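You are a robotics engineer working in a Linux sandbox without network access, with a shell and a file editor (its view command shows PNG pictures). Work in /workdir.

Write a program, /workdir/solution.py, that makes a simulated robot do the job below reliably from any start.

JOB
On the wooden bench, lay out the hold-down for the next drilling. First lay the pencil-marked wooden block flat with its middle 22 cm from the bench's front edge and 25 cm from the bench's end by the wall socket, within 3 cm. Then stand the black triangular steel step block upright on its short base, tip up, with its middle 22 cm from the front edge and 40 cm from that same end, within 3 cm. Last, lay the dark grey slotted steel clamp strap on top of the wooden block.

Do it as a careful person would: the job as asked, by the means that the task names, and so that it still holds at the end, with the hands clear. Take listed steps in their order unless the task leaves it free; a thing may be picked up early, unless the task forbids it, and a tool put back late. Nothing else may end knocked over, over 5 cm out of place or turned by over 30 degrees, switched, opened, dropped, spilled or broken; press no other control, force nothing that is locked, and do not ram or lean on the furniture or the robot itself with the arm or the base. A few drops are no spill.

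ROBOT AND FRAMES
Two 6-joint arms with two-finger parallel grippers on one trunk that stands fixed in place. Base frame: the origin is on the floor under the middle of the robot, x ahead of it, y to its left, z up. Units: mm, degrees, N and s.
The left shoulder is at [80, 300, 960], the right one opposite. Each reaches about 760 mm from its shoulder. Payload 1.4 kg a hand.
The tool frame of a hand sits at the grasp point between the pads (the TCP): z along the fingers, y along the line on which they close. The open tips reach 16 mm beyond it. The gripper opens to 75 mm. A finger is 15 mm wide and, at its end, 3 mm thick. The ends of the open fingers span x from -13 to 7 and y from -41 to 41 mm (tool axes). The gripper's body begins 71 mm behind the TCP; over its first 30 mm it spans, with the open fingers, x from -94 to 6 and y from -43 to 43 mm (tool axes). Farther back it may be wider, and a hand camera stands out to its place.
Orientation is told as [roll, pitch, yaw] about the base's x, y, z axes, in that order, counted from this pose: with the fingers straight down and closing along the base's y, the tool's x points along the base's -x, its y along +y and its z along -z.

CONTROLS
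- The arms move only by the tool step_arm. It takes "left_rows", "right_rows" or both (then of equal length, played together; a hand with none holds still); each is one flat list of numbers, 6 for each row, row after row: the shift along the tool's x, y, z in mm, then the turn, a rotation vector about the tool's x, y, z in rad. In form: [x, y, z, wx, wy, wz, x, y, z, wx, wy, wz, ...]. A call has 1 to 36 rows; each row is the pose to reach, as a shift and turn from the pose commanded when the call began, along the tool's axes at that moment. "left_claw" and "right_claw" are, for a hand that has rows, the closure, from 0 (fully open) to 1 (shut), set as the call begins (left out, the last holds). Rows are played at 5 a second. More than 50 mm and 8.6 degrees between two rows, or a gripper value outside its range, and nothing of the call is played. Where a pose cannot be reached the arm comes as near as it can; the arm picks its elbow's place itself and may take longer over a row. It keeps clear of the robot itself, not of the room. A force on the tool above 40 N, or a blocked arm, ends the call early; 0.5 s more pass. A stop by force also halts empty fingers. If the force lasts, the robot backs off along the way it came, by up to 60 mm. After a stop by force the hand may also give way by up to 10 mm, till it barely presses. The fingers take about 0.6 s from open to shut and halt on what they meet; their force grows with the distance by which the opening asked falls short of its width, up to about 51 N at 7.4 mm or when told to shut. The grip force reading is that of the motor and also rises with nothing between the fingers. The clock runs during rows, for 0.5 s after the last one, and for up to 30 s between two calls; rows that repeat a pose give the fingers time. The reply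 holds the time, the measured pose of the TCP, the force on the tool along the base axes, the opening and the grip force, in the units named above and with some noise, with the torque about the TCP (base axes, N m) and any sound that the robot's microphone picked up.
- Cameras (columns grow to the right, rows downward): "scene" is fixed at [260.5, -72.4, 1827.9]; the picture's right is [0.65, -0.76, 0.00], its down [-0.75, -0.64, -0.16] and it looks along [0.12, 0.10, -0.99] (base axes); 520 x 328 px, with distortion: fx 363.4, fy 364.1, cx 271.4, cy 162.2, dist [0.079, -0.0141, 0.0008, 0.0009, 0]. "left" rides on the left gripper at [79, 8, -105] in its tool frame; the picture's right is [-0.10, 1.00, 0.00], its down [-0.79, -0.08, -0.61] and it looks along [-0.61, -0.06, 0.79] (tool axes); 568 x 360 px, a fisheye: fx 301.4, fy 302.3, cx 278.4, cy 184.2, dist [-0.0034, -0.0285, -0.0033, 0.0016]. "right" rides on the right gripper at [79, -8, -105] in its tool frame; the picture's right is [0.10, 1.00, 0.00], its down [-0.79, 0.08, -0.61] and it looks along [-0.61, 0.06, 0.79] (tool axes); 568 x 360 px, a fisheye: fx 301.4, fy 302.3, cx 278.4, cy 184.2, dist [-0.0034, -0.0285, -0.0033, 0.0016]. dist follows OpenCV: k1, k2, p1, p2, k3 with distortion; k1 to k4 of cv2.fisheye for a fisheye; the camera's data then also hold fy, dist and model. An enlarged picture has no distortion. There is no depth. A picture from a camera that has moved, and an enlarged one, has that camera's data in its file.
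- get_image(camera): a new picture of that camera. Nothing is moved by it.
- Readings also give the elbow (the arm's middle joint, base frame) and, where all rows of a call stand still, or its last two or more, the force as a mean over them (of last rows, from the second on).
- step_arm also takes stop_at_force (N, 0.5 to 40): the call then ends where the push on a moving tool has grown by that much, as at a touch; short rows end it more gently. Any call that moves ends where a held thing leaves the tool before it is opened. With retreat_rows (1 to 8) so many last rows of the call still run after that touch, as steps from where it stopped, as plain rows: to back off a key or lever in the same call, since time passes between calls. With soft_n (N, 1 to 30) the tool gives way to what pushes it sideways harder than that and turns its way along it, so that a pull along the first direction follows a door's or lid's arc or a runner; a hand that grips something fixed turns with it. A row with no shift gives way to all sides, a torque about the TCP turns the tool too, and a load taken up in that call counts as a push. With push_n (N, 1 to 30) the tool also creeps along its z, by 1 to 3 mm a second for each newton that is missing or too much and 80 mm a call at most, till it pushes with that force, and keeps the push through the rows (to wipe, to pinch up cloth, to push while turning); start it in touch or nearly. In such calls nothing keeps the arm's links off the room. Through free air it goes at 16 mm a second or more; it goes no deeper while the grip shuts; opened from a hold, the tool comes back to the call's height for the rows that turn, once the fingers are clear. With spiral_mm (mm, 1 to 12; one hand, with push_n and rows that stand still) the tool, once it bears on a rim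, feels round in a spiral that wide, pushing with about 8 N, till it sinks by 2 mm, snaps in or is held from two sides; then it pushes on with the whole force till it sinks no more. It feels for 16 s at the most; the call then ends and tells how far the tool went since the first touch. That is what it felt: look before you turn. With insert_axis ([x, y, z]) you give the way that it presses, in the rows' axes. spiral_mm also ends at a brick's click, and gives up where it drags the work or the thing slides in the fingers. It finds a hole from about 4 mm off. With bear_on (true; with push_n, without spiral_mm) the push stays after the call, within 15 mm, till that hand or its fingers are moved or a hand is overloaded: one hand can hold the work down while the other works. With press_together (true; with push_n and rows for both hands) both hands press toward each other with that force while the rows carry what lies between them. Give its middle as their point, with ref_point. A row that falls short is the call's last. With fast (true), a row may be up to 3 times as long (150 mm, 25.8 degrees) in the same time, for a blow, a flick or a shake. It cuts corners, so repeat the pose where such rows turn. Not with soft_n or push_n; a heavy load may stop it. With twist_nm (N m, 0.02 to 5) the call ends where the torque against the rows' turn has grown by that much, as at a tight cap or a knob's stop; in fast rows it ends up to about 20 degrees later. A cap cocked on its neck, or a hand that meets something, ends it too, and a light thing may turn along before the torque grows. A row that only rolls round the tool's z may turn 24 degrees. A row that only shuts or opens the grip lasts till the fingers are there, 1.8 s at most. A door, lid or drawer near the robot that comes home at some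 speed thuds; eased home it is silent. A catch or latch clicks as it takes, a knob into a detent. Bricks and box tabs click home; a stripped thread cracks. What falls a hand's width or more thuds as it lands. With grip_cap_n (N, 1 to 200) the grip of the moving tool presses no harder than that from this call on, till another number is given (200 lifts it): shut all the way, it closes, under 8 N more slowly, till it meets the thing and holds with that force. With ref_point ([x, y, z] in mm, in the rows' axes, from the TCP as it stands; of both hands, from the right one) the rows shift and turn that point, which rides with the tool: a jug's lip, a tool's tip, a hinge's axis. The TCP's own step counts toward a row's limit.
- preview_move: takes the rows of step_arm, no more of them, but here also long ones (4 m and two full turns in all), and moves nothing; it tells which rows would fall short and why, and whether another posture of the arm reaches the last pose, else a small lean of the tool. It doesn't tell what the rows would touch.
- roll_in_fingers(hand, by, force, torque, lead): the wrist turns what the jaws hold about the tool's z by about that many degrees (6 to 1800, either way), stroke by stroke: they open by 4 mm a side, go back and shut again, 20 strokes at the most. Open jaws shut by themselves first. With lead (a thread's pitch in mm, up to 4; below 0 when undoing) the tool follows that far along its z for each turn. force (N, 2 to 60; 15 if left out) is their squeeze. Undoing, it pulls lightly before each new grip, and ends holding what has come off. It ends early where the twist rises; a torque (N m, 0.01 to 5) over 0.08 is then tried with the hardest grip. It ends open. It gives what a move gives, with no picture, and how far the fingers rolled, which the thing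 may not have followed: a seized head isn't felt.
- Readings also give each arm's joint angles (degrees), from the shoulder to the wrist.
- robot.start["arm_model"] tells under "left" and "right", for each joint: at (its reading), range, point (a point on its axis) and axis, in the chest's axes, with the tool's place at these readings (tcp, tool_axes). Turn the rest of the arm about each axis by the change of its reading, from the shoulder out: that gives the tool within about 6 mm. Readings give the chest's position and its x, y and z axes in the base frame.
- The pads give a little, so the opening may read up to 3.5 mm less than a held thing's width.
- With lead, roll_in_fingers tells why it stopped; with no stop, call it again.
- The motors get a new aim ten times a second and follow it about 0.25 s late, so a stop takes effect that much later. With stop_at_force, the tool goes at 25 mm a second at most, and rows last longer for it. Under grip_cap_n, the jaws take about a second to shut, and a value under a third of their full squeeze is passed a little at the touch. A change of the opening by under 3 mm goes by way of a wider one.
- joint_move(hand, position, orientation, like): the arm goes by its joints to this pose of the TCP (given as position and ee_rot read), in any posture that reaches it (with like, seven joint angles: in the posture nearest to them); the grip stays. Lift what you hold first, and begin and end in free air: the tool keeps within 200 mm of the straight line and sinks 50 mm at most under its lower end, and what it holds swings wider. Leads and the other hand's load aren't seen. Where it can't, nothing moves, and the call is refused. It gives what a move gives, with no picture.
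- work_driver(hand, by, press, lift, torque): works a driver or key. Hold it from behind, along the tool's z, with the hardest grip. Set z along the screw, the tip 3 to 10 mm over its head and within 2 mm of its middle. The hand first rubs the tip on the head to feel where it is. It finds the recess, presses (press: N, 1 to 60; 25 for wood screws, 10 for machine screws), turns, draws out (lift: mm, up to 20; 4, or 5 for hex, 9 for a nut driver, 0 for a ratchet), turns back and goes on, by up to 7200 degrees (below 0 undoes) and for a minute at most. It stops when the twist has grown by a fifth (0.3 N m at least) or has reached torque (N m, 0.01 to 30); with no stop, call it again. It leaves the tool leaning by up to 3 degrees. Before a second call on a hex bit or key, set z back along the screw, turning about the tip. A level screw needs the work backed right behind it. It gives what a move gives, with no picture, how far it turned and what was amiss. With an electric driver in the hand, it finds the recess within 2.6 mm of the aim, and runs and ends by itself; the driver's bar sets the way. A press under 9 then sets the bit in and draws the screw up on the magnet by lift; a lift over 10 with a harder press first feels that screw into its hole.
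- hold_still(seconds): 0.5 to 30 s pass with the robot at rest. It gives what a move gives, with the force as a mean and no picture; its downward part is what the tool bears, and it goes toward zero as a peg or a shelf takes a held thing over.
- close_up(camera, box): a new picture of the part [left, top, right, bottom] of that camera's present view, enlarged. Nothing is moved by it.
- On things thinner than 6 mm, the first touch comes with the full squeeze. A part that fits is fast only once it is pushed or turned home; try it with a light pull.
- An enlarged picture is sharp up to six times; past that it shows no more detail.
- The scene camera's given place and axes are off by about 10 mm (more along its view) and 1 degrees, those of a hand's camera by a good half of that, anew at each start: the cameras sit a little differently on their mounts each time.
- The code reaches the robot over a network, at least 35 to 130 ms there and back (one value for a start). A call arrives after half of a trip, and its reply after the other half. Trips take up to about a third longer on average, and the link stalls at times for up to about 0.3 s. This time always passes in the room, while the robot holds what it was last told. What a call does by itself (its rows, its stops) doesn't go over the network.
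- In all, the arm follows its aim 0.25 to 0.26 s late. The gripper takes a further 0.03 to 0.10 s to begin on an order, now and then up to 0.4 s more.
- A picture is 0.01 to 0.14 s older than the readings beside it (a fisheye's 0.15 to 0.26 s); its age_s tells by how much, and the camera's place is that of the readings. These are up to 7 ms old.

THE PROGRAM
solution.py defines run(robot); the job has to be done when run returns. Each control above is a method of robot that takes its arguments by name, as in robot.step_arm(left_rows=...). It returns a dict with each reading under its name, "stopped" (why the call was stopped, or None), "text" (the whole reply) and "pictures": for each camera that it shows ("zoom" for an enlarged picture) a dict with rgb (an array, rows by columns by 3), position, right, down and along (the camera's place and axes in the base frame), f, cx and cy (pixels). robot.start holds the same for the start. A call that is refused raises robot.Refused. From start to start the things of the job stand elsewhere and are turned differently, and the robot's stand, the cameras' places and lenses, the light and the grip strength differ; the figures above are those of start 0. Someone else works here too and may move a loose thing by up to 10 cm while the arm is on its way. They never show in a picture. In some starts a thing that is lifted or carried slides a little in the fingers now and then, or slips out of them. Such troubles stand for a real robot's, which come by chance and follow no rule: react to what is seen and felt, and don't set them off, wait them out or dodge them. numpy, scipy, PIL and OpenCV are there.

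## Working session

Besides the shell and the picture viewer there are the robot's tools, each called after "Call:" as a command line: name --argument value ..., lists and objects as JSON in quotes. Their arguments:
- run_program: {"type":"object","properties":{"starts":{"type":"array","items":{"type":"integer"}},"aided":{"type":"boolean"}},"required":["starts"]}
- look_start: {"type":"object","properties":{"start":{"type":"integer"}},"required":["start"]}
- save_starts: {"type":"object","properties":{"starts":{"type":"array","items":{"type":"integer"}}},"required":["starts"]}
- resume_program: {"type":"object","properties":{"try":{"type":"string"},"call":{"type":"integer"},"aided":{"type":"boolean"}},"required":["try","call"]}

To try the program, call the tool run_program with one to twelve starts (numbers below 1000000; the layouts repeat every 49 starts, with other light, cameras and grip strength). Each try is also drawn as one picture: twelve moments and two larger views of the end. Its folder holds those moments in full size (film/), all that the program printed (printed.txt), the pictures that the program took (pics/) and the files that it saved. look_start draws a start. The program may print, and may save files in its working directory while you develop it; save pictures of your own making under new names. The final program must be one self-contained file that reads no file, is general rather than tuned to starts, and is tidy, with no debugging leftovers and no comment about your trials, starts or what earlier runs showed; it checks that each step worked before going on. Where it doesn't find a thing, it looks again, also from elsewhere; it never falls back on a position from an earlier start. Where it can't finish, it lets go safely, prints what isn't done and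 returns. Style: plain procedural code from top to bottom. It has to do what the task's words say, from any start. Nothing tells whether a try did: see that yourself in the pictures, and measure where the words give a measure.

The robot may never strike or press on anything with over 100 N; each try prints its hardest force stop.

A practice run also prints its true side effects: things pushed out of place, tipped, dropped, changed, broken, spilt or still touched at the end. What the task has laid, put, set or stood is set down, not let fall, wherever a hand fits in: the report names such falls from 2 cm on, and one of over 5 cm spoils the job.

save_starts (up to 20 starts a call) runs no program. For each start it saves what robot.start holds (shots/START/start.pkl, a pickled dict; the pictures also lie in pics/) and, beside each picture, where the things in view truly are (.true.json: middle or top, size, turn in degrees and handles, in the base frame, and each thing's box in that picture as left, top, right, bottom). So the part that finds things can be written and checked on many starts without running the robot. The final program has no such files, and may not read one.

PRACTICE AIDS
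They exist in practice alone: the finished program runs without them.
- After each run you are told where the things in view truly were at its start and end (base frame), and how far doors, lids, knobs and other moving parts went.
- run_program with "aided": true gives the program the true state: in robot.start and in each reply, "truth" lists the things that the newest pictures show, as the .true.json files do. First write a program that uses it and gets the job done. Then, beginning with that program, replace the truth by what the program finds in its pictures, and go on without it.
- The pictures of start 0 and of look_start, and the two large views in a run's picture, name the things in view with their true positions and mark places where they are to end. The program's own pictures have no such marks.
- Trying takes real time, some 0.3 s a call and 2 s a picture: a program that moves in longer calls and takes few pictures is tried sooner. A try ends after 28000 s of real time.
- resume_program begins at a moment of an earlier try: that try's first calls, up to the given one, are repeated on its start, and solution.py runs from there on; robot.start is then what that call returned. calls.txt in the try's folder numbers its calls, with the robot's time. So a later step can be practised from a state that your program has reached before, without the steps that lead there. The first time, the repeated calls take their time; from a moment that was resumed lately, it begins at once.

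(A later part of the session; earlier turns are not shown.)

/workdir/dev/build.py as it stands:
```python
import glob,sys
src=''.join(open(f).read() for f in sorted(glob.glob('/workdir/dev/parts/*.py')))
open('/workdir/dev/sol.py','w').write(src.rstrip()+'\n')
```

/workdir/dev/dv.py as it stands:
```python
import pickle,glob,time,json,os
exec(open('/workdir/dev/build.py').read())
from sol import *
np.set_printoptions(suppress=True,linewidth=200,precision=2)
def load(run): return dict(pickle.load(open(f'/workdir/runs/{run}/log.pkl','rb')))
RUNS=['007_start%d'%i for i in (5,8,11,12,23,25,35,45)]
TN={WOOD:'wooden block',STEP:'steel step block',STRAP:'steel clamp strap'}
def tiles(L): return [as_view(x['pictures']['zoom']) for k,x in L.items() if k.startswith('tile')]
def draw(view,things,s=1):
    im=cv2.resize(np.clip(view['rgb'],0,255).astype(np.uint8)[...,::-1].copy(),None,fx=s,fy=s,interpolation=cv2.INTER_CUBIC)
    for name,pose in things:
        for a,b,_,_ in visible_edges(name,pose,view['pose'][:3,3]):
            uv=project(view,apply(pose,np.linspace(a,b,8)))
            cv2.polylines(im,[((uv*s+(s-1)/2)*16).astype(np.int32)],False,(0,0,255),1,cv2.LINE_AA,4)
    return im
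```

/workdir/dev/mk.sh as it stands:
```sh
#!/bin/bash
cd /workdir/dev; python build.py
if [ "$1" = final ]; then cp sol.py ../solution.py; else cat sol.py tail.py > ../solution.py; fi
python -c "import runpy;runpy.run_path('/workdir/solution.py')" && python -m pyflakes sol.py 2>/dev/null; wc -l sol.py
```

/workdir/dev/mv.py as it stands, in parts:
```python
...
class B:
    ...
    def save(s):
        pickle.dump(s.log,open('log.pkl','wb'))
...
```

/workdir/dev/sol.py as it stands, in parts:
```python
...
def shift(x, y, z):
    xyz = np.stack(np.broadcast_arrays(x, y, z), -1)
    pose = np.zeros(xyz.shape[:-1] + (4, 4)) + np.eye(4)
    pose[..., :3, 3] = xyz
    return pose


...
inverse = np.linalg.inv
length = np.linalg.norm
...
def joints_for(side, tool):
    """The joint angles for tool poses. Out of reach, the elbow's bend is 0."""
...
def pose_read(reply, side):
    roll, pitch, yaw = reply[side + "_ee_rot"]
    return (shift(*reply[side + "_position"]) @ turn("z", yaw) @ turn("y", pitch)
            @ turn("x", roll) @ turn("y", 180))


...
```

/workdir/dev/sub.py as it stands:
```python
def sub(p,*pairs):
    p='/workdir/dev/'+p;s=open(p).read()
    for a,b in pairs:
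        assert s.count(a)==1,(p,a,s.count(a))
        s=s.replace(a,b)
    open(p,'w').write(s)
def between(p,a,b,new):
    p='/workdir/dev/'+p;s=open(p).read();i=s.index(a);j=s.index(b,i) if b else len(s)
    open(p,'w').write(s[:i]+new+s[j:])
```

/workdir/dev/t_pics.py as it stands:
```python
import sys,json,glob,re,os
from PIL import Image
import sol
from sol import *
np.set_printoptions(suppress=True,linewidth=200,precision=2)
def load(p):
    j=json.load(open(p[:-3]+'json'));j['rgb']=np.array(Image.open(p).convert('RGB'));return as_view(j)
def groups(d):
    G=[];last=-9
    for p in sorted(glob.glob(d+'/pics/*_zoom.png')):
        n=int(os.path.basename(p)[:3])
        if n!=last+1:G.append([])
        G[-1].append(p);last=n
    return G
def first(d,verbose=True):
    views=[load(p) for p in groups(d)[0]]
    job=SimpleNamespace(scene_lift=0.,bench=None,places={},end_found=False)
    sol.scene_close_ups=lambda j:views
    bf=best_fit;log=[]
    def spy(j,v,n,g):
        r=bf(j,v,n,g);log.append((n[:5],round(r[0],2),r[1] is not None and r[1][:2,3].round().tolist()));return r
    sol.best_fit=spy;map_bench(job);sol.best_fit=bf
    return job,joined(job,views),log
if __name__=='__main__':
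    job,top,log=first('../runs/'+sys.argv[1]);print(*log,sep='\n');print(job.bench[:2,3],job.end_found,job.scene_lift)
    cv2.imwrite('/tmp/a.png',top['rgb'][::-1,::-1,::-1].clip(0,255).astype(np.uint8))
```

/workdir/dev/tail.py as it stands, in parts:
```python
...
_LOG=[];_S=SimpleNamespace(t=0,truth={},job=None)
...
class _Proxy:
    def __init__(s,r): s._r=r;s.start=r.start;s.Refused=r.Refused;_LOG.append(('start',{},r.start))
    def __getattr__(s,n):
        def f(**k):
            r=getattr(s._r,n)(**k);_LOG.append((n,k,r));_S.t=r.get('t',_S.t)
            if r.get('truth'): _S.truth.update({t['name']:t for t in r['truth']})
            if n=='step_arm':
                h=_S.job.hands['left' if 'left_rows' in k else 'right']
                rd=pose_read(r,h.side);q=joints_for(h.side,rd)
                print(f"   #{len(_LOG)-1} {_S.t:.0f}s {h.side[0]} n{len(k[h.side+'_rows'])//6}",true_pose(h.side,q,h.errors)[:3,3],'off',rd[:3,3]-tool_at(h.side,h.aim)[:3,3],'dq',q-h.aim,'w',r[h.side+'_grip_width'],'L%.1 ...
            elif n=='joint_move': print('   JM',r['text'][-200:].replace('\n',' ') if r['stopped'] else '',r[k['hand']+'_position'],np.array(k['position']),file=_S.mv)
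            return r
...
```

Call:
run_program --starts '[196,197,199,200,201,202,203,205,206,207,209,244]'

```text
start 196: the program ran to its end; ended at 332 s after 187 calls; force stops 0; side effects: none; picture: runs/027_start196/film.png
truly, at the start (base frame, mm): wooden block middle [464.0, 173.0, 909.0], turned 0.0 degrees; side bench top top [693.0, -450.0, 900.0], turned -90.0 degrees; steel step block middle [428.0, -37.0, 913.0], turned -176.0 degrees; steel clamp strap middle [415.0, -151.0, 910.0], turned -118.0 degrees; left side bench drawer middle [566.0, -121.0, 778.0], slid to 0.0 (shut 0.0, open 415.0); microfibre cloth middle [570.0, -508.0, 903.0], its own corners [[451.0, -642.0, 903.0], [694.0, -629.0, 904.0], [684.0, -383.0, 903.0], [440.0, -395.0, 904.0]], 100% lying open; spare cap screw middle [468.0, -690.0, 916.0], turned 0.0 degrees
truly, at the end (base frame, mm): wooden block middle [589.0, 49.0, 909.0], turned 6.0 degrees; side bench top top [693.0, -450.0, 900.0], turned -90.0 degrees; steel step block middle [586.0, -99.0, 942.0], turned 108.0 degrees; steel clamp strap middle [592.0, 48.0, 928.0], turned -84.0 degrees; spare cap screw middle [468.0, -690.0, 916.0], turned 0.0 degrees
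truly, parts that move: left side bench drawer slides from 0 (shut) to 415 (open) mm: 0 at the start, 0 to 0 on the way, 0 at the end; pack two catch turns from 0 (shut) to 9 (open) degrees: -0 at the start, -0 to -0 on the way, -0 at the end; g clamp screw turns from 5000 (shut) to 0 (open) degrees: -0 at the start, -0 to -0 on the way, -0 at the end; g clamp pad slides from -25 (shut) to 42 (open) mm: -0 at the start, -0 to -0 on the way, -0 at the end
Trouble: the step block is no longer where it was
Done: the block, the step block and the strap are in their places.

start 197: the program ran to its end; ended at 317 s after 178 calls; force stops 0; side effects: none; picture: runs/027_start197/film.png
truly, at the start (base frame, mm): wooden block middle [576.0, 277.0, 909.0], turned 0.0 degrees; side bench top top [743.0, -400.0, 900.0], turned -90.0 degrees; steel step block middle [478.0, 13.0, 913.0], turned -176.0 degrees; steel clamp strap middle [507.0, -242.0, 910.0], turned -126.0 degrees; microfibre cloth middle [620.0, -458.0, 903.0], its own corners [[501.0, -592.0, 903.0], [744.0, -579.0, 904.0], [734.0, -333.0, 903.0], [490.0, -345.0, 904.0]], 100% lying open; spare cap screw middle [518.0, -640.0, 916.0], turned 0.0 degrees; left side bench drawer middle [616.0, -71.0, 778.0], slid to 0.0 (shut 0.0, open 415.0)
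truly, at the end (base frame, mm): wooden block middle [636.0, 95.0, 909.0], turned 6.0 degrees; side bench top top [743.0, -400.0, 900.0], turned -90.0 degrees; steel step block middle [644.0, -56.0, 942.0], turned 105.0 degrees; steel clamp strap middle [630.0, 93.0, 928.0], turned -83.0 degrees; spare cap screw middle [518.0, -640.0, 916.0], turned 0.0 degrees
truly, parts that move: left side bench drawer slides from 0 (shut) to 415 (open) mm: 0 at the start, 0 to 0 on the way, 0 at the end; pack two catch turns from 0 (shut) to 9 (open) degrees: -0 at the start, -0 to -0 on the way, -0 at the end; g clamp screw turns from 5000 (shut) to 0 (open) degrees: -0 at the start, -0 to -0 on the way, -0 at the end; g clamp pad slides from -25 (shut) to 42 (open) mm: -0 at the start, -0 to -0 on the way, -0 at the end
Done: the block, the step block and the strap are in their places.

start 199: the program ran to its end; ended at 261 s after 138 calls; force stops 0; side effects: none; picture: runs/027_start199/film.png
truly, at the start (base frame, mm): wooden block middle [482.0, 156.0, 909.0], turned 0.0 degrees; side bench top top [693.0, -500.0, 900.0], turned -90.0 degrees; steel step block middle [428.0, -87.0, 913.0], turned -176.0 degrees; steel clamp strap middle [653.0, -328.0, 910.0], turned 134.0 degrees; left side bench drawer middle [566.0, -171.0, 778.0], slid to 0.0 (shut 0.0, open 415.0); microfibre cloth middle [570.0, -558.0, 903.0], its own corners [[451.0, -692.0, 903.0], [694.0, -679.0, 904.0], [684.0, -433.0, 903.0], [440.0, -445.0, 904.0]], 100% lying open
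truly, at the end (base frame, mm): wooden block middle [588.0, -4.0, 909.0], turned 1.0 degrees; side bench top top [693.0, -500.0, 900.0], turned -90.0 degrees; steel step block middle [583.0, -151.0, 942.0], turned 105.0 degrees; steel clamp strap middle [593.0, 2.0, 928.0], turned 90.0 degrees
truly, parts that move: left side bench drawer slides from 0 (shut) to 415 (open) mm: 0 at the start, 0 to 0 on the way, 0 at the end; pack two catch turns from 0 (shut) to 9 (open) degrees: -0 at the start, -0 to -0 on the way, -0 at the end; g clamp screw turns from 5000 (shut) to 0 (open) degrees: -0 at the start, -0 to -0 on the way, -0 at the end; g clamp pad slides from -25 (shut) to 42 (open) mm: -0 at the start, -0 to -0 on the way, -0 at the end
Done: the block, the step block and the strap are in their places.

start 200: the program ran to its end; ended at 290 s after 162 calls; force stops 0; side effects: none; picture: runs/027_start200/film.png
truly, at the start (base frame, mm): wooden block middle [454.0, 205.0, 909.0], turned 0.0 degrees; side bench top top [693.0, -450.0, 900.0], turned -90.0 degrees; steel step block middle [428.0, -37.0, 913.0], turned -176.0 degrees; steel clamp strap middle [570.0, -226.0, 910.0], turned -57.0 degrees; left side bench drawer middle [566.0, -121.0, 778.0], slid to 0.0 (shut 0.0, open 415.0); microfibre cloth middle [570.0, -508.0, 903.0], its own corners [[451.0, -642.0, 903.0], [694.0, -629.0, 904.0], [684.0, -383.0, 903.0], [440.0, -395.0, 904.0]], 100% lying open; spare cap screw middle [468.0, -690.0, 916.0], turned 0.0 degrees
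truly, at the end (base frame, mm): wooden block middle [592.0, 54.0, 909.0], turned 7.0 degrees; side bench top top [693.0, -450.0, 900.0], turned -90.0 degrees; steel step block middle [585.0, -99.0, 942.0], turned 124.0 degrees; steel clamp strap middle [588.0, 56.0, 928.0], turned -78.0 degrees; spare cap screw middle [468.0, -690.0, 916.0], turned 0.0 degrees; microfibre cloth middle [570.0, -508.0, 903.0], its own corners [[451.0, -642.0, 903.0], [694.0, -629.0, 904.0], [684.0, -383.0, 903.0], [440.0, -395.0, 904.0]], 100% lying open
truly, parts that move: left side bench drawer slides from 0 (shut) to 415 (open) mm: 0 at the start, 0 to 0 on the way, 0 at the end; pack two catch turns from 0 (shut) to 9 (open) degrees: -0 at the start, -0 to -0 on the way, -0 at the end; g clamp screw turns from 5000 (shut) to 0 (open) degrees: -0 at the start, -0 to -0 on the way, -0 at the end; g clamp pad slides from -25 (shut) to 42 (open) mm: -0 at the start, -0 to -0 on the way, -0 at the end
Trouble: the clamp strap is no longer where it was
Done: the block, the step block and the strap are in their places.

start 201: the program ran to its end; ended at 250 s after 131 calls; force stops 0; side effects: none; picture: runs/027_start201/film.png
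truly, at the start (base frame, mm): wooden block middle [467.0, 116.0, 909.0], turned 0.0 degrees; side bench top top [693.0, -450.0, 900.0], turned -90.0 degrees; steel step block middle [428.0, -37.0, 913.0], turned -176.0 degrees; steel clamp strap middle [487.0, -348.0, 910.0], turned -95.0 degrees; left side bench drawer middle [566.0, -121.0, 778.0], slid to 0.0 (shut 0.0, open 415.0); microfibre cloth middle [570.0, -508.0, 903.0], its own corners [[451.0, -642.0, 903.0], [694.0, -629.0, 904.0], [684.0, -383.0, 903.0], [440.0, -395.0, 904.0]], 100% lying open; spare cap screw middle [468.0, -690.0, 916.0], turned 0.0 degrees
truly, at the end (base frame, mm): wooden block middle [590.0, 50.0, 909.0], turned 7.0 degrees; side bench top top [693.0, -450.0, 900.0], turned -90.0 degrees; steel step block middle [585.0, -100.0, 942.0], turned 117.0 degrees; steel clamp strap middle [584.0, 56.0, 928.0], turned -78.0 degrees; microfibre cloth middle [570.0, -508.0, 903.0], its own corners [[451.0, -642.0, 903.0], [694.0, -629.0, 904.0], [684.0, -383.0, 903.0], [440.0, -395.0, 904.0]], 100% lying open
truly, parts that move: left side bench drawer slides from 0 (shut) to 415 (open) mm: 0 at the start, 0 to 0 on the way, 0 at the end; pack two catch turns from 0 (shut) to 9 (open) degrees: -0 at the start, -0 to -0 on the way, -0 at the end; g clamp screw turns from 5000 (shut) to 0 (open) degrees: -0 at the start, -0 to -0 on the way, -0 at the end; g clamp pad slides from -25 (shut) to 42 (open) mm: -0 at the start, -0 to -0 on the way, -0 at the end
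Trouble: stopped in row 4 (left hand): the held thing left the tool; the commanded pose is now the measured one
Done: the block, the step block and the strap are in their places.

start 202: the program ran to its end; ended at 305 s after 172 calls; force stops 0; side effects: none; picture: runs/027_start202/film.png
truly, at the start (base frame, mm): wooden block middle [477.0, 163.0, 909.0], turned 0.0 degrees; side bench top top [693.0, -400.0, 900.0], turned -90.0 degrees; steel step block middle [428.0, 13.0, 913.0], turned -176.0 degrees; steel clamp strap middle [503.0, -179.0, 910.0], turned 143.0 degrees; microfibre cloth middle [570.0, -458.0, 903.0], its own corners [[451.0, -592.0, 903.0], [694.0, -579.0, 904.0], [684.0, -333.0, 903.0], [440.0, -345.0, 904.0]], 100% lying open; left side bench drawer middle [566.0, -71.0, 778.0], slid to 0.0 (shut 0.0, open 415.0); spare cap screw middle [468.0, -640.0, 916.0], turned 0.0 degrees
truly, at the end (base frame, mm): wooden block middle [592.0, 108.0, 909.0], turned 6.0 degrees; side bench top top [693.0, -400.0, 900.0], turned -90.0 degrees; steel step block middle [586.0, -43.0, 942.0], turned 94.0 degrees; steel clamp strap middle [590.0, 108.0, 928.0], turned -84.0 degrees; microfibre cloth middle [570.0, -458.0, 903.0], its own corners [[451.0, -592.0, 903.0], [694.0, -579.0, 904.0], [684.0, -333.0, 903.0], [440.0, -345.0, 904.0]], 100% lying open
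truly, parts that move: left side bench drawer slides from 0 (shut) to 415 (open) mm: 0 at the start, 0 to 0 on the way, 0 at the end; pack two catch turns from 0 (shut) to 9 (open) degrees: -0 at the start, -0 to -0 on the way, -0 at the end; g clamp screw turns from 5000 (shut) to 0 (open) degrees: -0 at the start, -0 to -0 on the way, -0 at the end; g clamp pad slides from -25 (shut) to 42 (open) mm: -0 at the start, -0 to -0 on the way, -0 at the end
Done: the block, the step block and the strap are in their places.

start 203: the program ran to its end; ended at 267 s after 154 calls; force stops 0; side effects: none; picture: runs/027_start203/film.png
truly, at the start (base frame, mm): wooden block middle [548.0, 147.0, 909.0], turned 0.0 degrees; side bench top top [743.0, -500.0, 900.0], turned -90.0 degrees; steel step block middle [478.0, -87.0, 913.0], turned -176.0 degrees; steel clamp strap middle [567.0, -345.0, 910.0], turned -150.0 degrees; left side bench drawer middle [616.0, -171.0, 778.0], slid to 0.0 (shut 0.0, open 415.0); microfibre cloth middle [620.0, -558.0, 903.0], its own corners [[501.0, -692.0, 903.0], [744.0, -679.0, 904.0], [734.0, -433.0, 903.0], [490.0, -445.0, 904.0]], 100% lying open
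truly, at the end (base frame, mm): wooden block middle [641.0, -2.0, 909.0], turned -5.0 degrees; side bench top top [743.0, -500.0, 900.0], turned -90.0 degrees; steel step block middle [638.0, -146.0, 942.0], turned 82.0 degrees; steel clamp strap middle [631.0, 5.0, 928.0], turned -85.0 degrees
truly, parts that move: left side bench drawer slides from 0 (shut) to 415 (open) mm: 0 at the start, 0 to 0 on the way, 0 at the end; pack two catch turns from 0 (shut) to 9 (open) degrees: -0 at the start, -0 to -0 on the way, -0 at the end; g clamp screw turns from 5000 (shut) to 0 (open) degrees: -0 at the start, -0 to -0 on the way, -0 at the end; g clamp pad slides from -25 (shut) to 42 (open) mm: -0 at the start, -0 to -0 on the way, -0 at the end
Done: the block, the step block and the strap are in their places.

start 205: the program ran to its end; ended at 320 s after 167 calls; force stops 0; side effects: none; picture: runs/027_start205/film.png
truly, at the start (base frame, mm): wooden block middle [517.0, 20.0, 909.0], turned 0.0 degrees; side bench top top [693.0, -500.0, 900.0], turned -90.0 degrees; steel step block middle [428.0, -87.0, 913.0], turned -176.0 degrees; steel clamp strap middle [535.0, -205.0, 910.0], turned -90.0 degrees; left side bench drawer middle [566.0, -171.0, 778.0], slid to 0.0 (shut 0.0, open 415.0); microfibre cloth middle [570.0, -558.0, 903.0], its own corners [[451.0, -692.0, 903.0], [694.0, -679.0, 904.0], [684.0, -433.0, 903.0], [440.0, -445.0, 904.0]], 100% lying open
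truly, at the end (base frame, mm): wooden block middle [590.0, 3.0, 909.0], turned 5.0 degrees; side bench top top [693.0, -500.0, 900.0], turned -90.0 degrees; steel step block middle [588.0, -141.0, 942.0], turned 88.0 degrees; steel clamp strap middle [595.0, 9.0, 928.0], turned -84.0 degrees; spare cap screw middle [468.0, -740.0, 916.0], turned 0.0 degrees
truly, parts that move: left side bench drawer slides from 0 (shut) to 415 (open) mm: 0 at the start, 0 to 0 on the way, 0 at the end; pack two catch turns from 0 (shut) to 9 (open) degrees: -0 at the start, -0 to -0 on the way, -0 at the end; g clamp screw turns from 5000 (shut) to 0 (open) degrees: -0 at the start, -0 to -0 on the way, -0 at the end; g clamp pad slides from -25 (shut) to 42 (open) mm: -0 at the start, -0 to -0 on the way, -0 at the end
Trouble: the step block is no longer where it was
Done: the block, the step block and the strap are in their places.

start 206: the program ran to its end; ended at 413 s after 226 calls; force stops 0; side effects: none; picture: runs/027_start206/film.png
truly, at the start (base frame, mm): wooden block middle [463.0, 170.0, 909.0], turned 0.0 degrees; side bench top top [693.0, -400.0, 900.0], turned -90.0 degrees; steel step block middle [428.0, 13.0, 913.0], turned -176.0 degrees; steel clamp strap middle [458.0, -217.0, 910.0], turned 72.0 degrees; microfibre cloth middle [570.0, -458.0, 903.0], its own corners [[451.0, -592.0, 903.0], [694.0, -579.0, 904.0], [684.0, -333.0, 903.0], [440.0, -345.0, 904.0]], 100% lying open; left side bench drawer middle [566.0, -71.0, 778.0], slid to 0.0 (shut 0.0, open 415.0); spare cap screw middle [468.0, -640.0, 916.0], turned 0.0 degrees
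truly, at the end (base frame, mm): wooden block middle [591.0, 99.0, 909.0], turned 6.0 degrees; side bench top top [693.0, -400.0, 900.0], turned -90.0 degrees; steel step block middle [584.0, -52.0, 942.0], turned 128.0 degrees; steel clamp strap middle [592.0, 99.0, 928.0], turned -84.0 degrees; spare cap screw middle [468.0, -640.0, 916.0], turned 0.0 degrees; microfibre cloth middle [570.0, -458.0, 903.0], its own corners [[451.0, -592.0, 903.0], [694.0, -579.0, 904.0], [684.0, -333.0, 903.0], [440.0, -345.0, 904.0]], 100% lying open
truly, parts that move: left side bench drawer slides from 0 (shut) to 415 (open) mm: 0 at the start, 0 to 0 on the way, 0 at the end; pack two catch turns from 0 (shut) to 9 (open) degrees: -0 at the start, -0 to -0 on the way, -0 at the end; g clamp screw turns from 5000 (shut) to 0 (open) degrees: -0 at the start, -0 to -0 on the way, -0 at the end
Trouble: stopped in row 8 (left hand): the held thing left the tool; the commanded pose is now the measured one
Trouble: stopped in row 33 (right hand): the held thing left the tool; the commanded pose is now the measured one
Done: the block, the step block and the strap are in their places.

start 207: the program ran to its end; ended at 266 s after 142 calls; force stops 0; side effects: none; picture: runs/027_start207/film.png
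truly, at the start (base frame, mm): wooden block middle [336.0, 146.0, 909.0], turned 45.0 degrees; side bench top top [950.0, -182.0, 900.0], turned -45.0 degrees; steel step block middle [471.0, -77.0, 913.0], turned -131.0 degrees; steel clamp strap middle [548.0, -114.0, 910.0], turned 117.0 degrees; battery charger cord middle [701.0, 428.0, 936.0]; left side bench drawer middle [628.0, -39.0, 778.0], slid to 0.0 (shut 0.0, open 415.0); pack two catch middle [695.0, 200.0, 973.0], turned to -0.0 degrees (shut 0.0, open 9.0); battery charger middle [720.0, 225.0, 929.0], turned -45.0 degrees; battery charger plug middle [699.0, 515.0, 1100.0], turned -45.0 degrees; drill battery middle [734.0, 239.0, 975.0], turned -45.0 degrees
truly, at the end (base frame, mm): wooden block middle [520.0, 95.0, 909.0], turned 26.0 degrees; side bench top top [950.0, -182.0, 900.0], turned -45.0 degrees; steel step block middle [626.0, -12.0, 942.0], turned -97.0 degrees; steel clamp strap middle [522.0, 96.0, 928.0], turned 117.0 degrees
truly, parts that move: left side bench drawer slides from 0 (shut) to 415 (open) mm: 0 at the start, 0 to 0 on the way, 0 at the end; pack two catch turns from 0 (shut) to 9 (open) degrees: -0 at the start, -0 to -0 on the way, -0 at the end; g clamp screw turns from 5000 (shut) to 0 (open) degrees: -0 at the start, -0 to -0 on the way, -0 at the end; g clamp pad slides from -25 (shut) to 42 (open) mm: -0 at the start, -0 to -0 on the way, -0 at the end
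Done: the block, the step block and the strap are in their places.

start 209: the program ran to its end; ended at 272 s after 142 calls; force stops 0; side effects: none; picture: runs/027_start209/film.png
truly, at the start (base frame, mm): wooden block middle [473.0, 144.0, 909.0], turned 0.0 degrees; side bench top top [693.0, -500.0, 900.0], turned -90.0 degrees; steel step block middle [428.0, -87.0, 913.0], turned -176.0 degrees; steel clamp strap middle [496.0, -328.0, 910.0], turned -109.0 degrees; left side bench drawer middle [566.0, -171.0, 778.0], slid to 0.0 (shut 0.0, open 415.0); microfibre cloth middle [570.0, -558.0, 903.0], its own corners [[451.0, -692.0, 903.0], [694.0, -679.0, 904.0], [684.0, -433.0, 903.0], [440.0, -445.0, 904.0]], 100% lying open
truly, at the end (base frame, mm): wooden block middle [592.0, 5.0, 909.0], turned -6.0 degrees; side bench top top [693.0, -500.0, 900.0], turned -90.0 degrees; steel step block middle [585.0, -142.0, 942.0], turned 99.0 degrees; steel clamp strap middle [586.0, 13.0, 928.0], turned -91.0 degrees
truly, parts that move: left side bench drawer slides from 0 (shut) to 415 (open) mm: 0 at the start, 0 to 0 on the way, 0 at the end; pack two catch turns from 0 (shut) to 9 (open) degrees: -0 at the start, -0 to -0 on the way, -0 at the end; g clamp screw turns from 5000 (shut) to 0 (open) degrees: -0 at the start, -0 to -0 on the way, -0 at the end; g clamp pad slides from -25 (shut) to 42 (open) mm: -0 at the start, -0 to -0 on the way, -0 at the end
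Done: the block, the step block and the strap are in their places.

start 244: the program ran to its end; ended at 248 s after 146 calls; force stops 2, the hardest at 40 N; side effects: none; picture: runs/027_start244/film.png
truly, at the start (base frame, mm): wooden block middle [526.0, 134.0, 909.0], turned 0.0 degrees; side bench top top [693.0, -500.0, 900.0], turned -90.0 degrees; steel step block middle [428.0, -87.0, 913.0], turned -176.0 degrees; steel clamp strap middle [418.0, -290.0, 910.0], turned 99.0 degrees; left side bench drawer middle [566.0, -171.0, 778.0], slid to 0.0 (shut 0.0, open 415.0); microfibre cloth middle [570.0, -558.0, 903.0], its own corners [[451.0, -692.0, 903.0], [694.0, -679.0, 904.0], [684.0, -433.0, 903.0], [440.0, -445.0, 904.0]], 100% lying open
truly, at the end (base frame, mm): wooden block middle [592.0, -2.0, 909.0], turned 0.0 degrees; side bench top top [693.0, -500.0, 900.0], turned -90.0 degrees; steel step block middle [562.0, -84.0, 942.0], turned -179.0 degrees; steel clamp strap middle [418.0, -290.0, 910.0], turned 99.0 degrees; spare cap screw middle [468.0, -740.0, 916.0], turned 0.0 degrees; microfibre cloth middle [570.0, -558.0, 903.0], its own corners [[451.0, -692.0, 903.0], [694.0, -679.0, 904.0], [684.0, -433.0, 903.0], [440.0, -445.0, 904.0]], 100% lying open
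truly, parts that move: left side bench drawer slides from 0 (shut) to 415 (open) mm: 0 at the start, 0 to 0 on the way, 0 at the end; pack two catch turns from 0 (shut) to 9 (open) degrees: -0 at the start, -0 to -0 on the way, -0 at the end; g clamp screw turns from 5000 (shut) to 0 (open) degrees: -0 at the start, -0 to -0 on the way, -0 at the end; g clamp pad slides from -25 (shut) to 42 (open) mm: -0 at the start, -0 to -0 on the way, -0 at the end
Trouble: the step block is no longer where it was
Trouble: stopped in row 2 (right hand): the force on the tool passed its limit at 40 N (the readings are from after the stop); the commanded pose is now the measured one
Trouble: stopped in row 5 (right hand): the force on the tool passed its limit at 40 N (the readings are from after the stop); the commanded pose is now the measured one
Trouble: the arms have no way to bring the step block to its place
Trouble: the arms have no way to bring the step block to its place
Trouble: the arms have no way to bring the step block to its place
Trouble: the arms have no way to bring the step block to its place
Not done, or not seen to be in its place: step block, clamp strap
```

View /workdir/runs/027_start244/film.png

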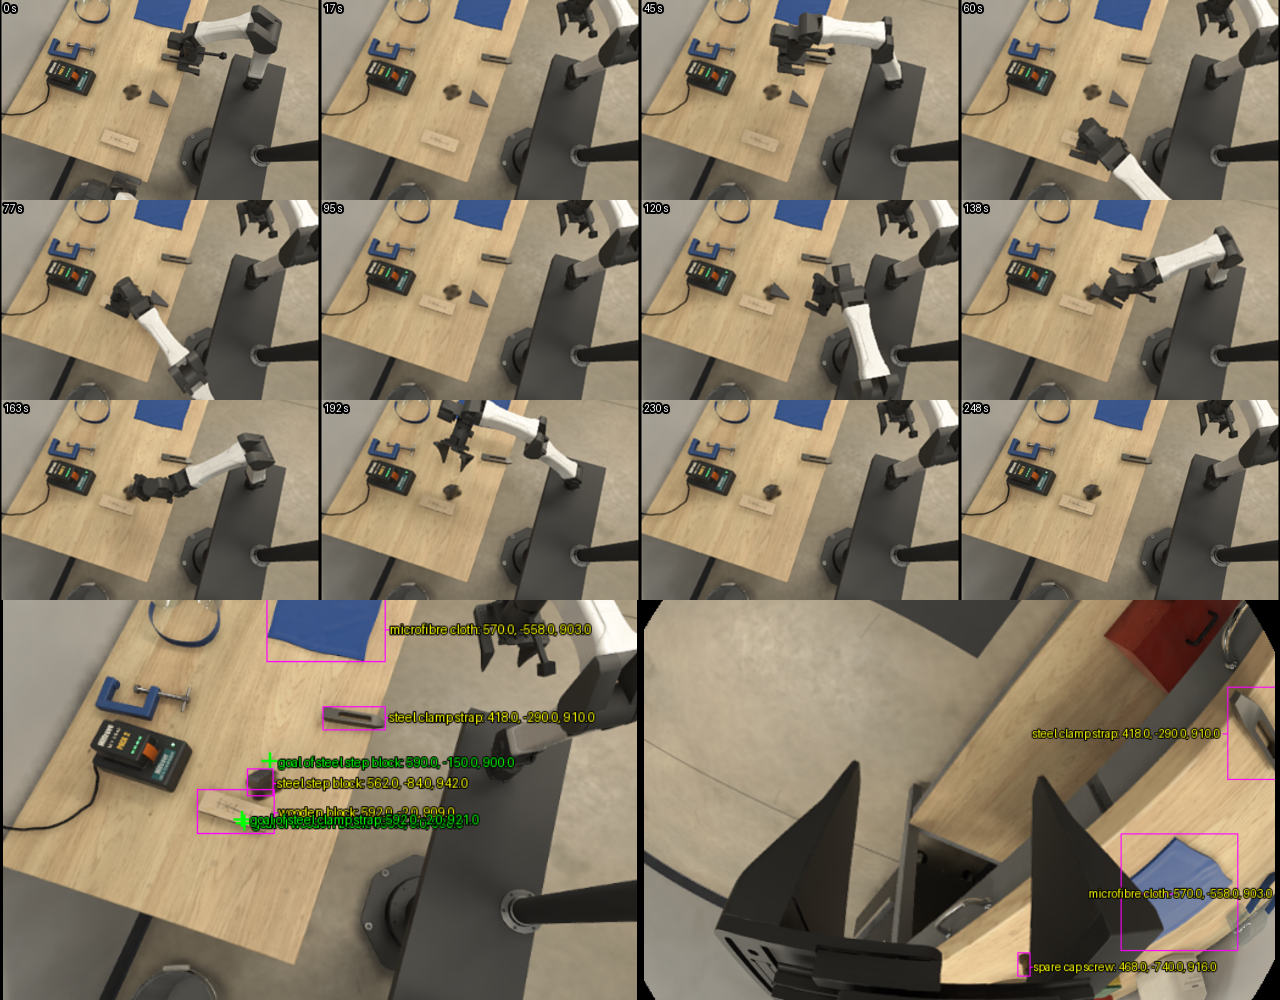

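```bash
cd /workdir/runs; cat > ../dev/calls.py <<'E'
import re,sys
L=[l.split() for l in open('/workdir/runs/'+sys.argv[1]+'/calls.txt')]
o=[];prev=0
for l in L:
    t=float(l[1]);n=l[3]
    k={'step_arm':'%.0f'%(t-prev),'close_up':'z','get_image':'i#'+l[0],'hold_still':'h','joint_move':'J#%s@%.0f'%(l[0],t)}[n];prev=t
    o.append(k)
print(re.sub(r'( z)+','\nZ',' '.join(o)))
E
python ../dev/calls.py 027_start244; ls 027_start244/pics | grep -v zoom | grep png | tr '\n' ' '; ls 027_start244/film
```

```text
1 2 5 J#4@9 1 2 5 J#8@18 h
Z 12 h i#19 7 6 h i#23 7 6 h i#27 2 2 h i#31 2 2 2 4 1 2 2 2 2 2 h 8 1 J#45@96
Z 10 h i#54 3 2 h i#58 h 2 2 2 8 J#64@128
Z 10 h i#73 3 2 h i#77 2 4 2 2 2 2 3 1 2 2 2 2 2 h 7 J#93@180
Z 12 3 h i#103 2 h 2 1 h 8 3 J#111@217
Z h
Z h
Z h
Z h
Z h
000_left.png 000_right.png 000_scene.png 022_left.png 028_right.png 034_left.png 039_left.png 067_left.png 072_left.png 090_right.png 094_right.png 125_right.png 00_0s.png
01_17s.png
02_45s.png
03_60s.png
04_77s.png
05_95s.png
06_120s.png
07_138s.png
08_163s.png
09_192s.png
10_230s.png
11_248s.png
```

```bash
cd /workdir/runs/027_start244; python - <<'E'
from PIL import Image
a=Image.open('film/09_192s.png');b=Image.open('pics/125_right.png');print(a.size)
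a=a.resize((int(a.width*440/a.height),440));b=b.resize((int(b.width*440/b.height),440))
c=Image.new('RGB',(a.width+b.width,440));c.paste(a,(0,0));c.paste(b,(a.width,0));c.save('/tmp/a.png')
E
cat pics/125_right.json; sed -n 99,112p calls.txt
```

```text
(640, 400)
{"position": [565.4, -216.9, 1002.6], "right": [-0.9858, -0.0317, -0.1651], "down": [-0.158, -0.1616, 0.9741], "along": [-0.0576, 0.9863, 0.1543], "f": 301.4, "cx": 278.4, "cy": 184.2, "fy": 302.3, "dist": [-0.0034, -0.0285, -0.0033, 0.0016], "model": "fisheye", "age_s": 0.168}99 180.6 s close_up
100 192.4 s step_arm
101 195.1 s step_arm
102 196.1 s hold_still
103 196.2 s get_image
104 198.6 s step_arm
105 200.1 s hold_still
106 201.9 s step_arm
107 203.3 s step_arm
108 205.1 s hold_still
109 212.9 s step_arm
110 215.8 s step_arm
111 216.6 s joint_move
112 216.7 s close_up
```

View /tmp/a.png

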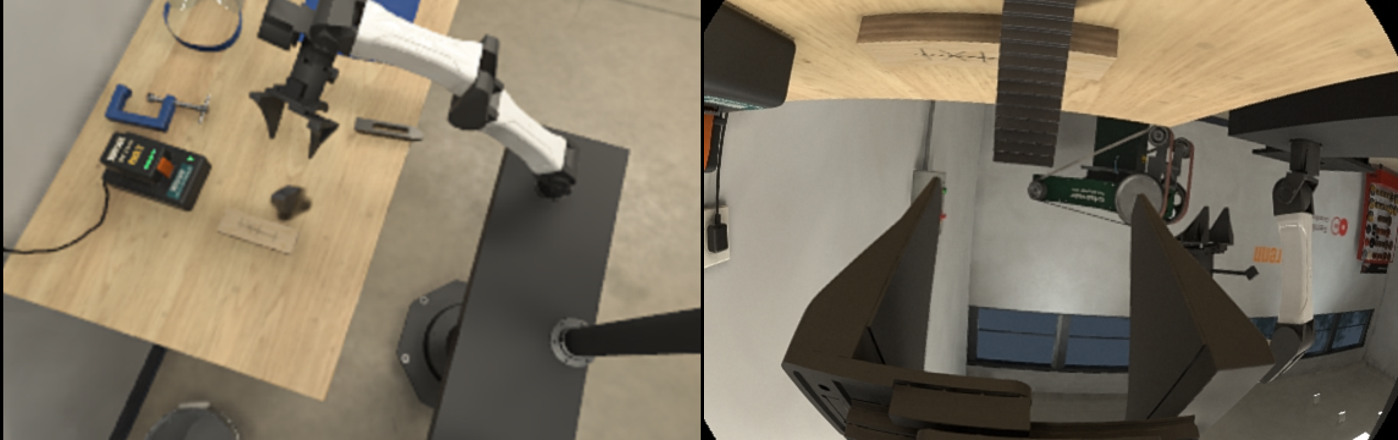

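```bash
cd /workdir/dev; cat > t_force.py <<'E'
from t_pics import *
import pickle
R=[]
for d in sorted(glob.glob('../runs/02[1-46]*')):
    for n,k,r in pickle.load(open(d+'/log.pkl','rb')):
        if n=='step_arm':
            s='left' if 'left_rows' in k else 'right';q=joints_for(s,pose_read(r,s))
            R.append((abs(q[4]),q[2],length(r[s+'_wrist_force']),r[s+'_position'][2]))
R=np.array(R);np.save('/tmp/force.npy',R)
for a in range(0,90,10):
    m=(R[:,0]>=a)&(R[:,0]<a+10)
    if m.any(): print('yaw',a,m.sum(),np.percentile(R[m,2],(50,90,100)))
for a in (0,15,20,25,30,40,60):
    m=(R[:,1]>=a)&(R[:,1]<{0:15,30:40,40:60,60:180}.get(a,a+5))
    if m.any(): print('elbow',a,m.sum(),np.percentile(R[m,2],(50,90,100)))
v=load('../runs/027_start244/pics/125_right.png')
M=shift(79,-8,-105);M[:3,:3]=np.array([[.1,1,0],[-.79,.08,-.61],[-.61,.06,.79]]).T
T=v['pose']@inverse(M);print(T[:3,3],joints_for('right',T))
E
python t_force.py; cat t_moved.py; cat t_plan.py
```

```text
yaw 0 1412 [ 2.82  8.48 20.76]
yaw 10 950 [ 4.3  10.76 18.99]
yaw 20 761 [ 4.5  10.85 21.36]
yaw 30 695 [ 3.65  8.55 15.45]
yaw 40 364 [ 4.18  8.44 14.38]
yaw 50 131 [ 5.2  10.32 18.05]
yaw 60 2 [5.32 6.61 6.94]
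elbow 0 12 [ 5.54 12.41 16.9 ]
elbow 15 22 [ 6.86 12.7  18.24]
elbow 20 85 [ 7.41 15.26 21.36]
elbow 25 206 [ 7.38 14.67 19.15]
elbow 30 829 [ 6.53 11.91 20.59]
elbow 40 1024 [ 4.58 10.33 18.05]
elbow 60 2137 [ 2.67  6.07 14.42]
[ 557.85  -86.79 1021.29] [ 10.19  51.71  19.08  85.85  59.15 -68.26]
from t_plan import *
def case(seed):
    rng=np.random.default_rng(seed);job=mkjob(seed%49)
    n=[WOOD,STEP,STRAP,STRAP][rng.integers(4)]
    while True:
        d=rng.uniform(60,100)*turn('z',rng.uniform(0,360))[:2,0]
        P=shift(*d,0)@job.places[n];de,al=on_bench(job.bench,P[:3,3])
        if de>35 and al>35 and gap(apply(P,SHAPES[n].outline),all_but(job.places,n))>5: break
    job.places[n]=P;print(seed,'x%.0f y%.0f %s %.0f,%.0f:'%(*job.bench[:2,3],n[:2],de,al),end=' ');return job
if __name__=='__main__':
  for s in (range(int(sys.argv[1]),int(sys.argv[2])) if len(sys.argv)==3 else map(int,sys.argv[1:])): sim(case(s))
from dv import *
import sys
def mkjob(i):
    s=pickle.load(open(f'../shots/{i}/start.pkl','rb'))
    T={t['name']:t for t in json.load(open(f'../shots/{i}/pics/000_scene.true.json'))['things']}
    top=T['side bench top'];B=shift(*top['top'])@turn('z',top['yaw']+90)@shift(-323,750,0)
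    yaw={WOOD:T[TN[WOOD]]['yaw'],STEP:top['yaw']+90-176,STRAP:T[TN[STRAP]]['yaw']+90}
    return SimpleNamespace(hands={h:new_hand(s,h) for h in SIDE},bench=B,moves=dict.fromkeys(SHAPES,0),troubles=0,free_radius=np.full(MAP_SHAPE,99.),
        places={n:resting(n,FLAT,*T[TN[n]]['centre'][:2],yaw[n]) for n in SHAPES})
import sol
def fake(job,m):
    if m.pinch is not None: job.places[STEP]=stood_up(job.places[STEP]);print('^'+m.hand.side[0],'c%.1f |'%m.cost,end=' ');return
    t=m.end@m.grip;g=mass_point(m.name,inverse(m.grip))
    print(f"{m.name[:2]}{'' if m.lifted else '~%.0f'%(wrapped(2*heading(m.grip[:3,1])+180)/2)}:{m.hand.side[0]} c{m.cost:.0f} t{np.degrees(np.arcsin(-t[2,0])):.0f} d{length((t[:3,3]-mass_point(m.name,m.end))[:2]):.0f} @%.0f,%.0f"%on_bench(job.bench,m.end[:3,3]),end=' ')
    if m.name==STRAP: print('a%.0f'%(wrapped(2*(heading(m.end[:3,0])-heading(job.places[WOOD][:3,0])))/2),end=' ')
    print('|',end=' ')
    job.places[m.name]=m.end
sol.carry=sol.stand_up=fake
def sim(job):
    t=time.time()
    for k in range(8):
        if not not_done(job): break
        try: work_on(job,not_done(job)[0])
        except Trouble as e: p=job.places[STRAP];d=p[:2,3]-shoulder('right')[:2];print('FAIL',not_done(job)[0],p[:2,3],'r%.0f az%.0f'%(length(d),wrapped(2*(heading(p[:3,0])-heading(d)))/2),np.round(on_bench(job.bench,p[:3,3])),end=' ');break
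    print('%.0fs'%(time.time()-t),flush=True)
if __name__=='__main__':
  for i in (map(int,sys.argv[1:]) if sys.argv[1:] else range(49)):
    print(i,end=' ');sim(mkjob(i))
```

```bash
cd /workdir/dev; sed -i "s/'L%.1f'%h.load,/'L%.1f'%h.load,'F%.0f'%length(r[h.side+'_wrist_force']),/" tail.py; ./mk.sh
```

```text
1564 sol.py
```

Call:
resume_program --try "027_start244" --call 93 --aided true

```text
start 244: the program ran to its end; ended at 180 s after 0 calls; force stops 0; side effects: none; picture: runs/028_start244/film.png
truly, at the start (base frame, mm): wooden block middle [526.0, 134.0, 909.0], turned 0.0 degrees; side bench top top [693.0, -500.0, 900.0], turned -90.0 degrees; steel step block middle [428.0, -87.0, 913.0], turned -176.0 degrees; steel clamp strap middle [418.0, -290.0, 910.0], turned 99.0 degrees; left side bench drawer middle [566.0, -171.0, 778.0], slid to 0.0 (shut 0.0, open 415.0); microfibre cloth middle [570.0, -558.0, 903.0], its own corners [[451.0, -692.0, 903.0], [694.0, -679.0, 904.0], [684.0, -433.0, 903.0], [440.0, -445.0, 904.0]], 100% lying open
truly, at the end (base frame, mm): wooden block middle [592.0, -2.0, 909.0], turned 0.0 degrees; side bench top top [693.0, -500.0, 900.0], turned -90.0 degrees; steel step block middle [562.0, -84.0, 942.0], turned -179.0 degrees; steel clamp strap middle [418.0, -290.0, 910.0], turned 99.0 degrees; spare cap screw middle [468.0, -740.0, 916.0], turned 0.0 degrees; microfibre cloth middle [570.0, -558.0, 903.0], its own corners [[451.0, -692.0, 903.0], [694.0, -679.0, 904.0], [684.0, -433.0, 903.0], [440.0, -445.0, 904.0]], 100% lying open
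truly, parts that move: left side bench drawer slides from 0 (shut) to 415 (open) mm: 0 at the start, 0 to 0 on the way, 0 at the end; pack two catch turns from 0 (shut) to 9 (open) degrees: -0 at the start, -0 to -0 on the way, -0 at the end; g clamp screw turns from 5000 (shut) to 0 (open) degrees: -0 at the start, -0 to -0 on the way, -0 at the end; g clamp pad slides from -25 (shut) to 42 (open) mm: -0 at the start, -0 to -0 on the way, -0 at the end
```

```bash
cd /workdir/runs/028_start244; cat out.txt | tail -8
```

```text
Traceback (most recent call last):
  File "solution.py", line 1620, in run
    try: _run(_Proxy(robot))
         ~~~~^^^^^^^^^^^^^^^
  File "solution.py", line 1549, in run
    scene=as_view(robot.start["pictures"]["scene"]), scene_lift=0.0,
                  ~~~~~~~~~~~~~~~~~~~~~~~^^^^^^^^^
KeyError: 'scene'
```

```bash
cd /workdir/dev; python - <<'E'
from sub import sub
sub('tail.py',("    def __init__(s,r): s._r=r;s.start=r.start;s.Refused=r.Refused;_LOG.append(('start',{},r.start))",
"""    def __init__(s,r):
        s._r=r;s.start=dict(r.start);s.Refused=r.Refused
        if 'scene' not in (s.start.get('pictures') or {}): s.start['pictures']=r.get_image(camera='scene')['pictures']
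        _LOG.append(('start',{},s.start))"""))
E
./mk.sh
```

```text
1564 sol.py
```

Call:
resume_program --try "027_start244" --call 93 --aided true

```text
start 244: the program ran to its end; ended at 336 s after 89 calls; force stops 0; side effects: none; picture: runs/029_start244/film.png
truly, at the start (base frame, mm): wooden block middle [526.0, 134.0, 909.0], turned 0.0 degrees; side bench top top [693.0, -500.0, 900.0], turned -90.0 degrees; steel step block middle [428.0, -87.0, 913.0], turned -176.0 degrees; steel clamp strap middle [418.0, -290.0, 910.0], turned 99.0 degrees; left side bench drawer middle [566.0, -171.0, 778.0], slid to 0.0 (shut 0.0, open 415.0); microfibre cloth middle [570.0, -558.0, 903.0], its own corners [[451.0, -692.0, 903.0], [694.0, -679.0, 904.0], [684.0, -433.0, 903.0], [440.0, -445.0, 904.0]], 100% lying open
truly, at the end (base frame, mm): wooden block middle [592.0, -1.0, 909.0], turned 0.0 degrees; side bench top top [693.0, -500.0, 900.0], turned -90.0 degrees; steel step block middle [595.0, -152.0, 942.0], turned 168.0 degrees; steel clamp strap middle [594.0, -5.0, 928.0], turned 90.0 degrees; spare cap screw middle [468.0, -740.0, 916.0], turned 0.0 degrees; microfibre cloth middle [570.0, -558.0, 903.0], its own corners [[451.0, -692.0, 903.0], [694.0, -679.0, 904.0], [684.0, -433.0, 903.0], [440.0, -445.0, 904.0]], 100% lying open
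truly, parts that move: left side bench drawer slides from 0 (shut) to 415 (open) mm: 0 at the start, 0 to 0 on the way, 0 at the end; pack two catch turns from 0 (shut) to 9 (open) degrees: -0 at the start, -0 to -0 on the way, -0 at the end; g clamp screw turns from 5000 (shut) to 0 (open) degrees: -0 at the start, -0 to -0 on the way, -0 at the end; g clamp pad slides from -25 (shut) to 42 (open) mm: -0 at the start, -0 to -0 on the way, -0 at the end
```

```bash
cd /workdir/runs/029_start244; cat out.txt | cut -c1-150 | head -20; grep -A14 -m1 "MOVE" mv.txt | cut -c1-170
```

```text
#19 look l True m0.96 [-0.1  0.1 -0.1 -0.9 -0.8 -0.2]
#23 look r True m0.74 [-0.1  0.4  0.3  4.5 -0.2 -2.6]
#24 bench [389.1 230.7] 0.1 lift -4
#24 PLACES strp 51,537 z0 y-171 r0 | wood 224,249 z0 y0 r0 | step 195,330 z0 y1 r2
#24 MOVE right step 220,400 z0 y-11 r2 c5 t60  h20 0s
#28 look r True m0.80 [-0.1  1.2  0.3  2.8 -0.3 -2.8]
#28 pre 0.76 [-0.4 -0.6 -0.8]
#35 pre 0.78 [-5.9  0.4  1. ]
#37 took w 25.5 [-1.6 -0.8 -2.1] T[570.0, -84.0, 942.0] y180.0 t0 [900.0, 984.0]
#44 over w 25.5 [-2.2  1.  -0.3] T[596.0, -152.0, 944.0] y168.0 t1 [902.0, 987.0]
#46 down w 25.5 [-3.2  0.3 11. ] T[595.0, -152.0, 942.0] y168.0 t1 [900.0, 984.0]
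#59 PLACES strp 51,537 z0 y-171 r0 | wood 224,249 z0 y0 r0 | step 228,400 z0 y-9 r2
#59 MOVE right strp 224,249 z18 y-180 r0 c1 t45  h38 0s
#62 look r True m0.90 [-0.1  0.7  0.3  5.3  0.  -2.9]
#62 pre 0.99 [ 0.3 -1.2 -0.1]
#66 pre 0.99 [-1.   0.9 -0.7]
#68 took w 26.7 [ 0.5  0.  -0.7] T[418.0, -291.0, 910.0] y99.0 t0 [900.0, 920.0]
#74 over w 26.7 [ 1.9  1.8 -2.5] T[593.0, -6.0, 929.0] y90.0 t1 [918.0, 940.0]
#75 down w 26.7 [1.4 1.1 5.8] T[594.0, -5.0, 929.0] y90.0 t0 [918.0, 939.0]
#88 PLACES strp 227,253 z18 y180 r0 | wood 223,247 z0 y-0 r0 | step 228,400 z0 y-8 r2
>> MOVE right step 220,400 z0 y-11 r2 c5 t60  h20 0s
   #25 240s r n36 [ 579.2 -173.8 1052.5] off [ -7.2 -67.7  54.8] dq [ -6.2 -12.    7.6  -0.5  -5.1   5.9] w 75.1 L0.0 F5 
   #26 242s r n11 [ 588.  -107.  1002.4] off [3.  0.7 4.8] dq [ 0.  -0.1 -0.6 -0.6 -0.  -0.1] w 75.1 L0.0 F9 
>> look r True m0.80 [-0.1  1.2  0.3  2.8 -0.3 -2.8]
>> pre 0.76 [-0.4 -0.6 -0.8]
   #29 246s r n2 [ 593.5 -106.9  999.1] off [8.8 1.2 7. ] dq [-0.1  0.5 -1.8 -1.6  0.2 -0.3] w 55.1 L0.0 F13 
   #30 247s r n5 [580.4 -93.4 961.5] off [ -3.    0.2 -11.9] dq [ 0.1  1.   0.4  0.7 -0.1  0. ] w 55.1 L0.0 F13 
   #31 248s r n2 [590.7 -91.3 985.6] off [ 5.7  1.8 13.3] dq [ 0.  -0.4 -1.5 -0.9  0.1  0.1] w 55.1 L0.0 F8 
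   #32 249s r n2 [579.4 -93.8 965.4] off [-4.2 -0.3 -8.1] dq [0.  0.2 1.1 0.4 0.1 0.2] w 55.1 L0.0 F7 
   #33 250s r n2 [584.2 -93.2 972.4] off [ 0.1  0.2 -0.5] dq [ 0.1 -0.3  0.7 -0.6 -0.2  0.2] w 55.1 L0.0 F2 
>> pre 0.78 [-5.9  0.4  1. ]
   #36 253s r n6 [584.3 -93.8 946.6] off [ 0.2 -0.4 -1.4] dq [ 0.  -0.1  0.4 -0.3 -0.2 -0.2] w 55.1 L0.0 F3 
   #37 255s r n5 [582.4 -94.2 946.1] off [-1.6 -0.8 -2.1] dq [-0.  -0.2  0.7  0.1 -0.1 -0.4] w 25.5 L0.0 F3 
>> took w 25.5 [-1.6 -0.8 -2.1] T[570.0, -84.0, 942.0] y180.0 t0 [900.0, 984.0]
   #38 256s r n5 [587.2 -92.6 976.4] off [2.2 0.1 8.8] dq [ 0.1 -1.3  0.7 -1.3 -0.4  0.1] w 25.5 L5.3 F13 
```

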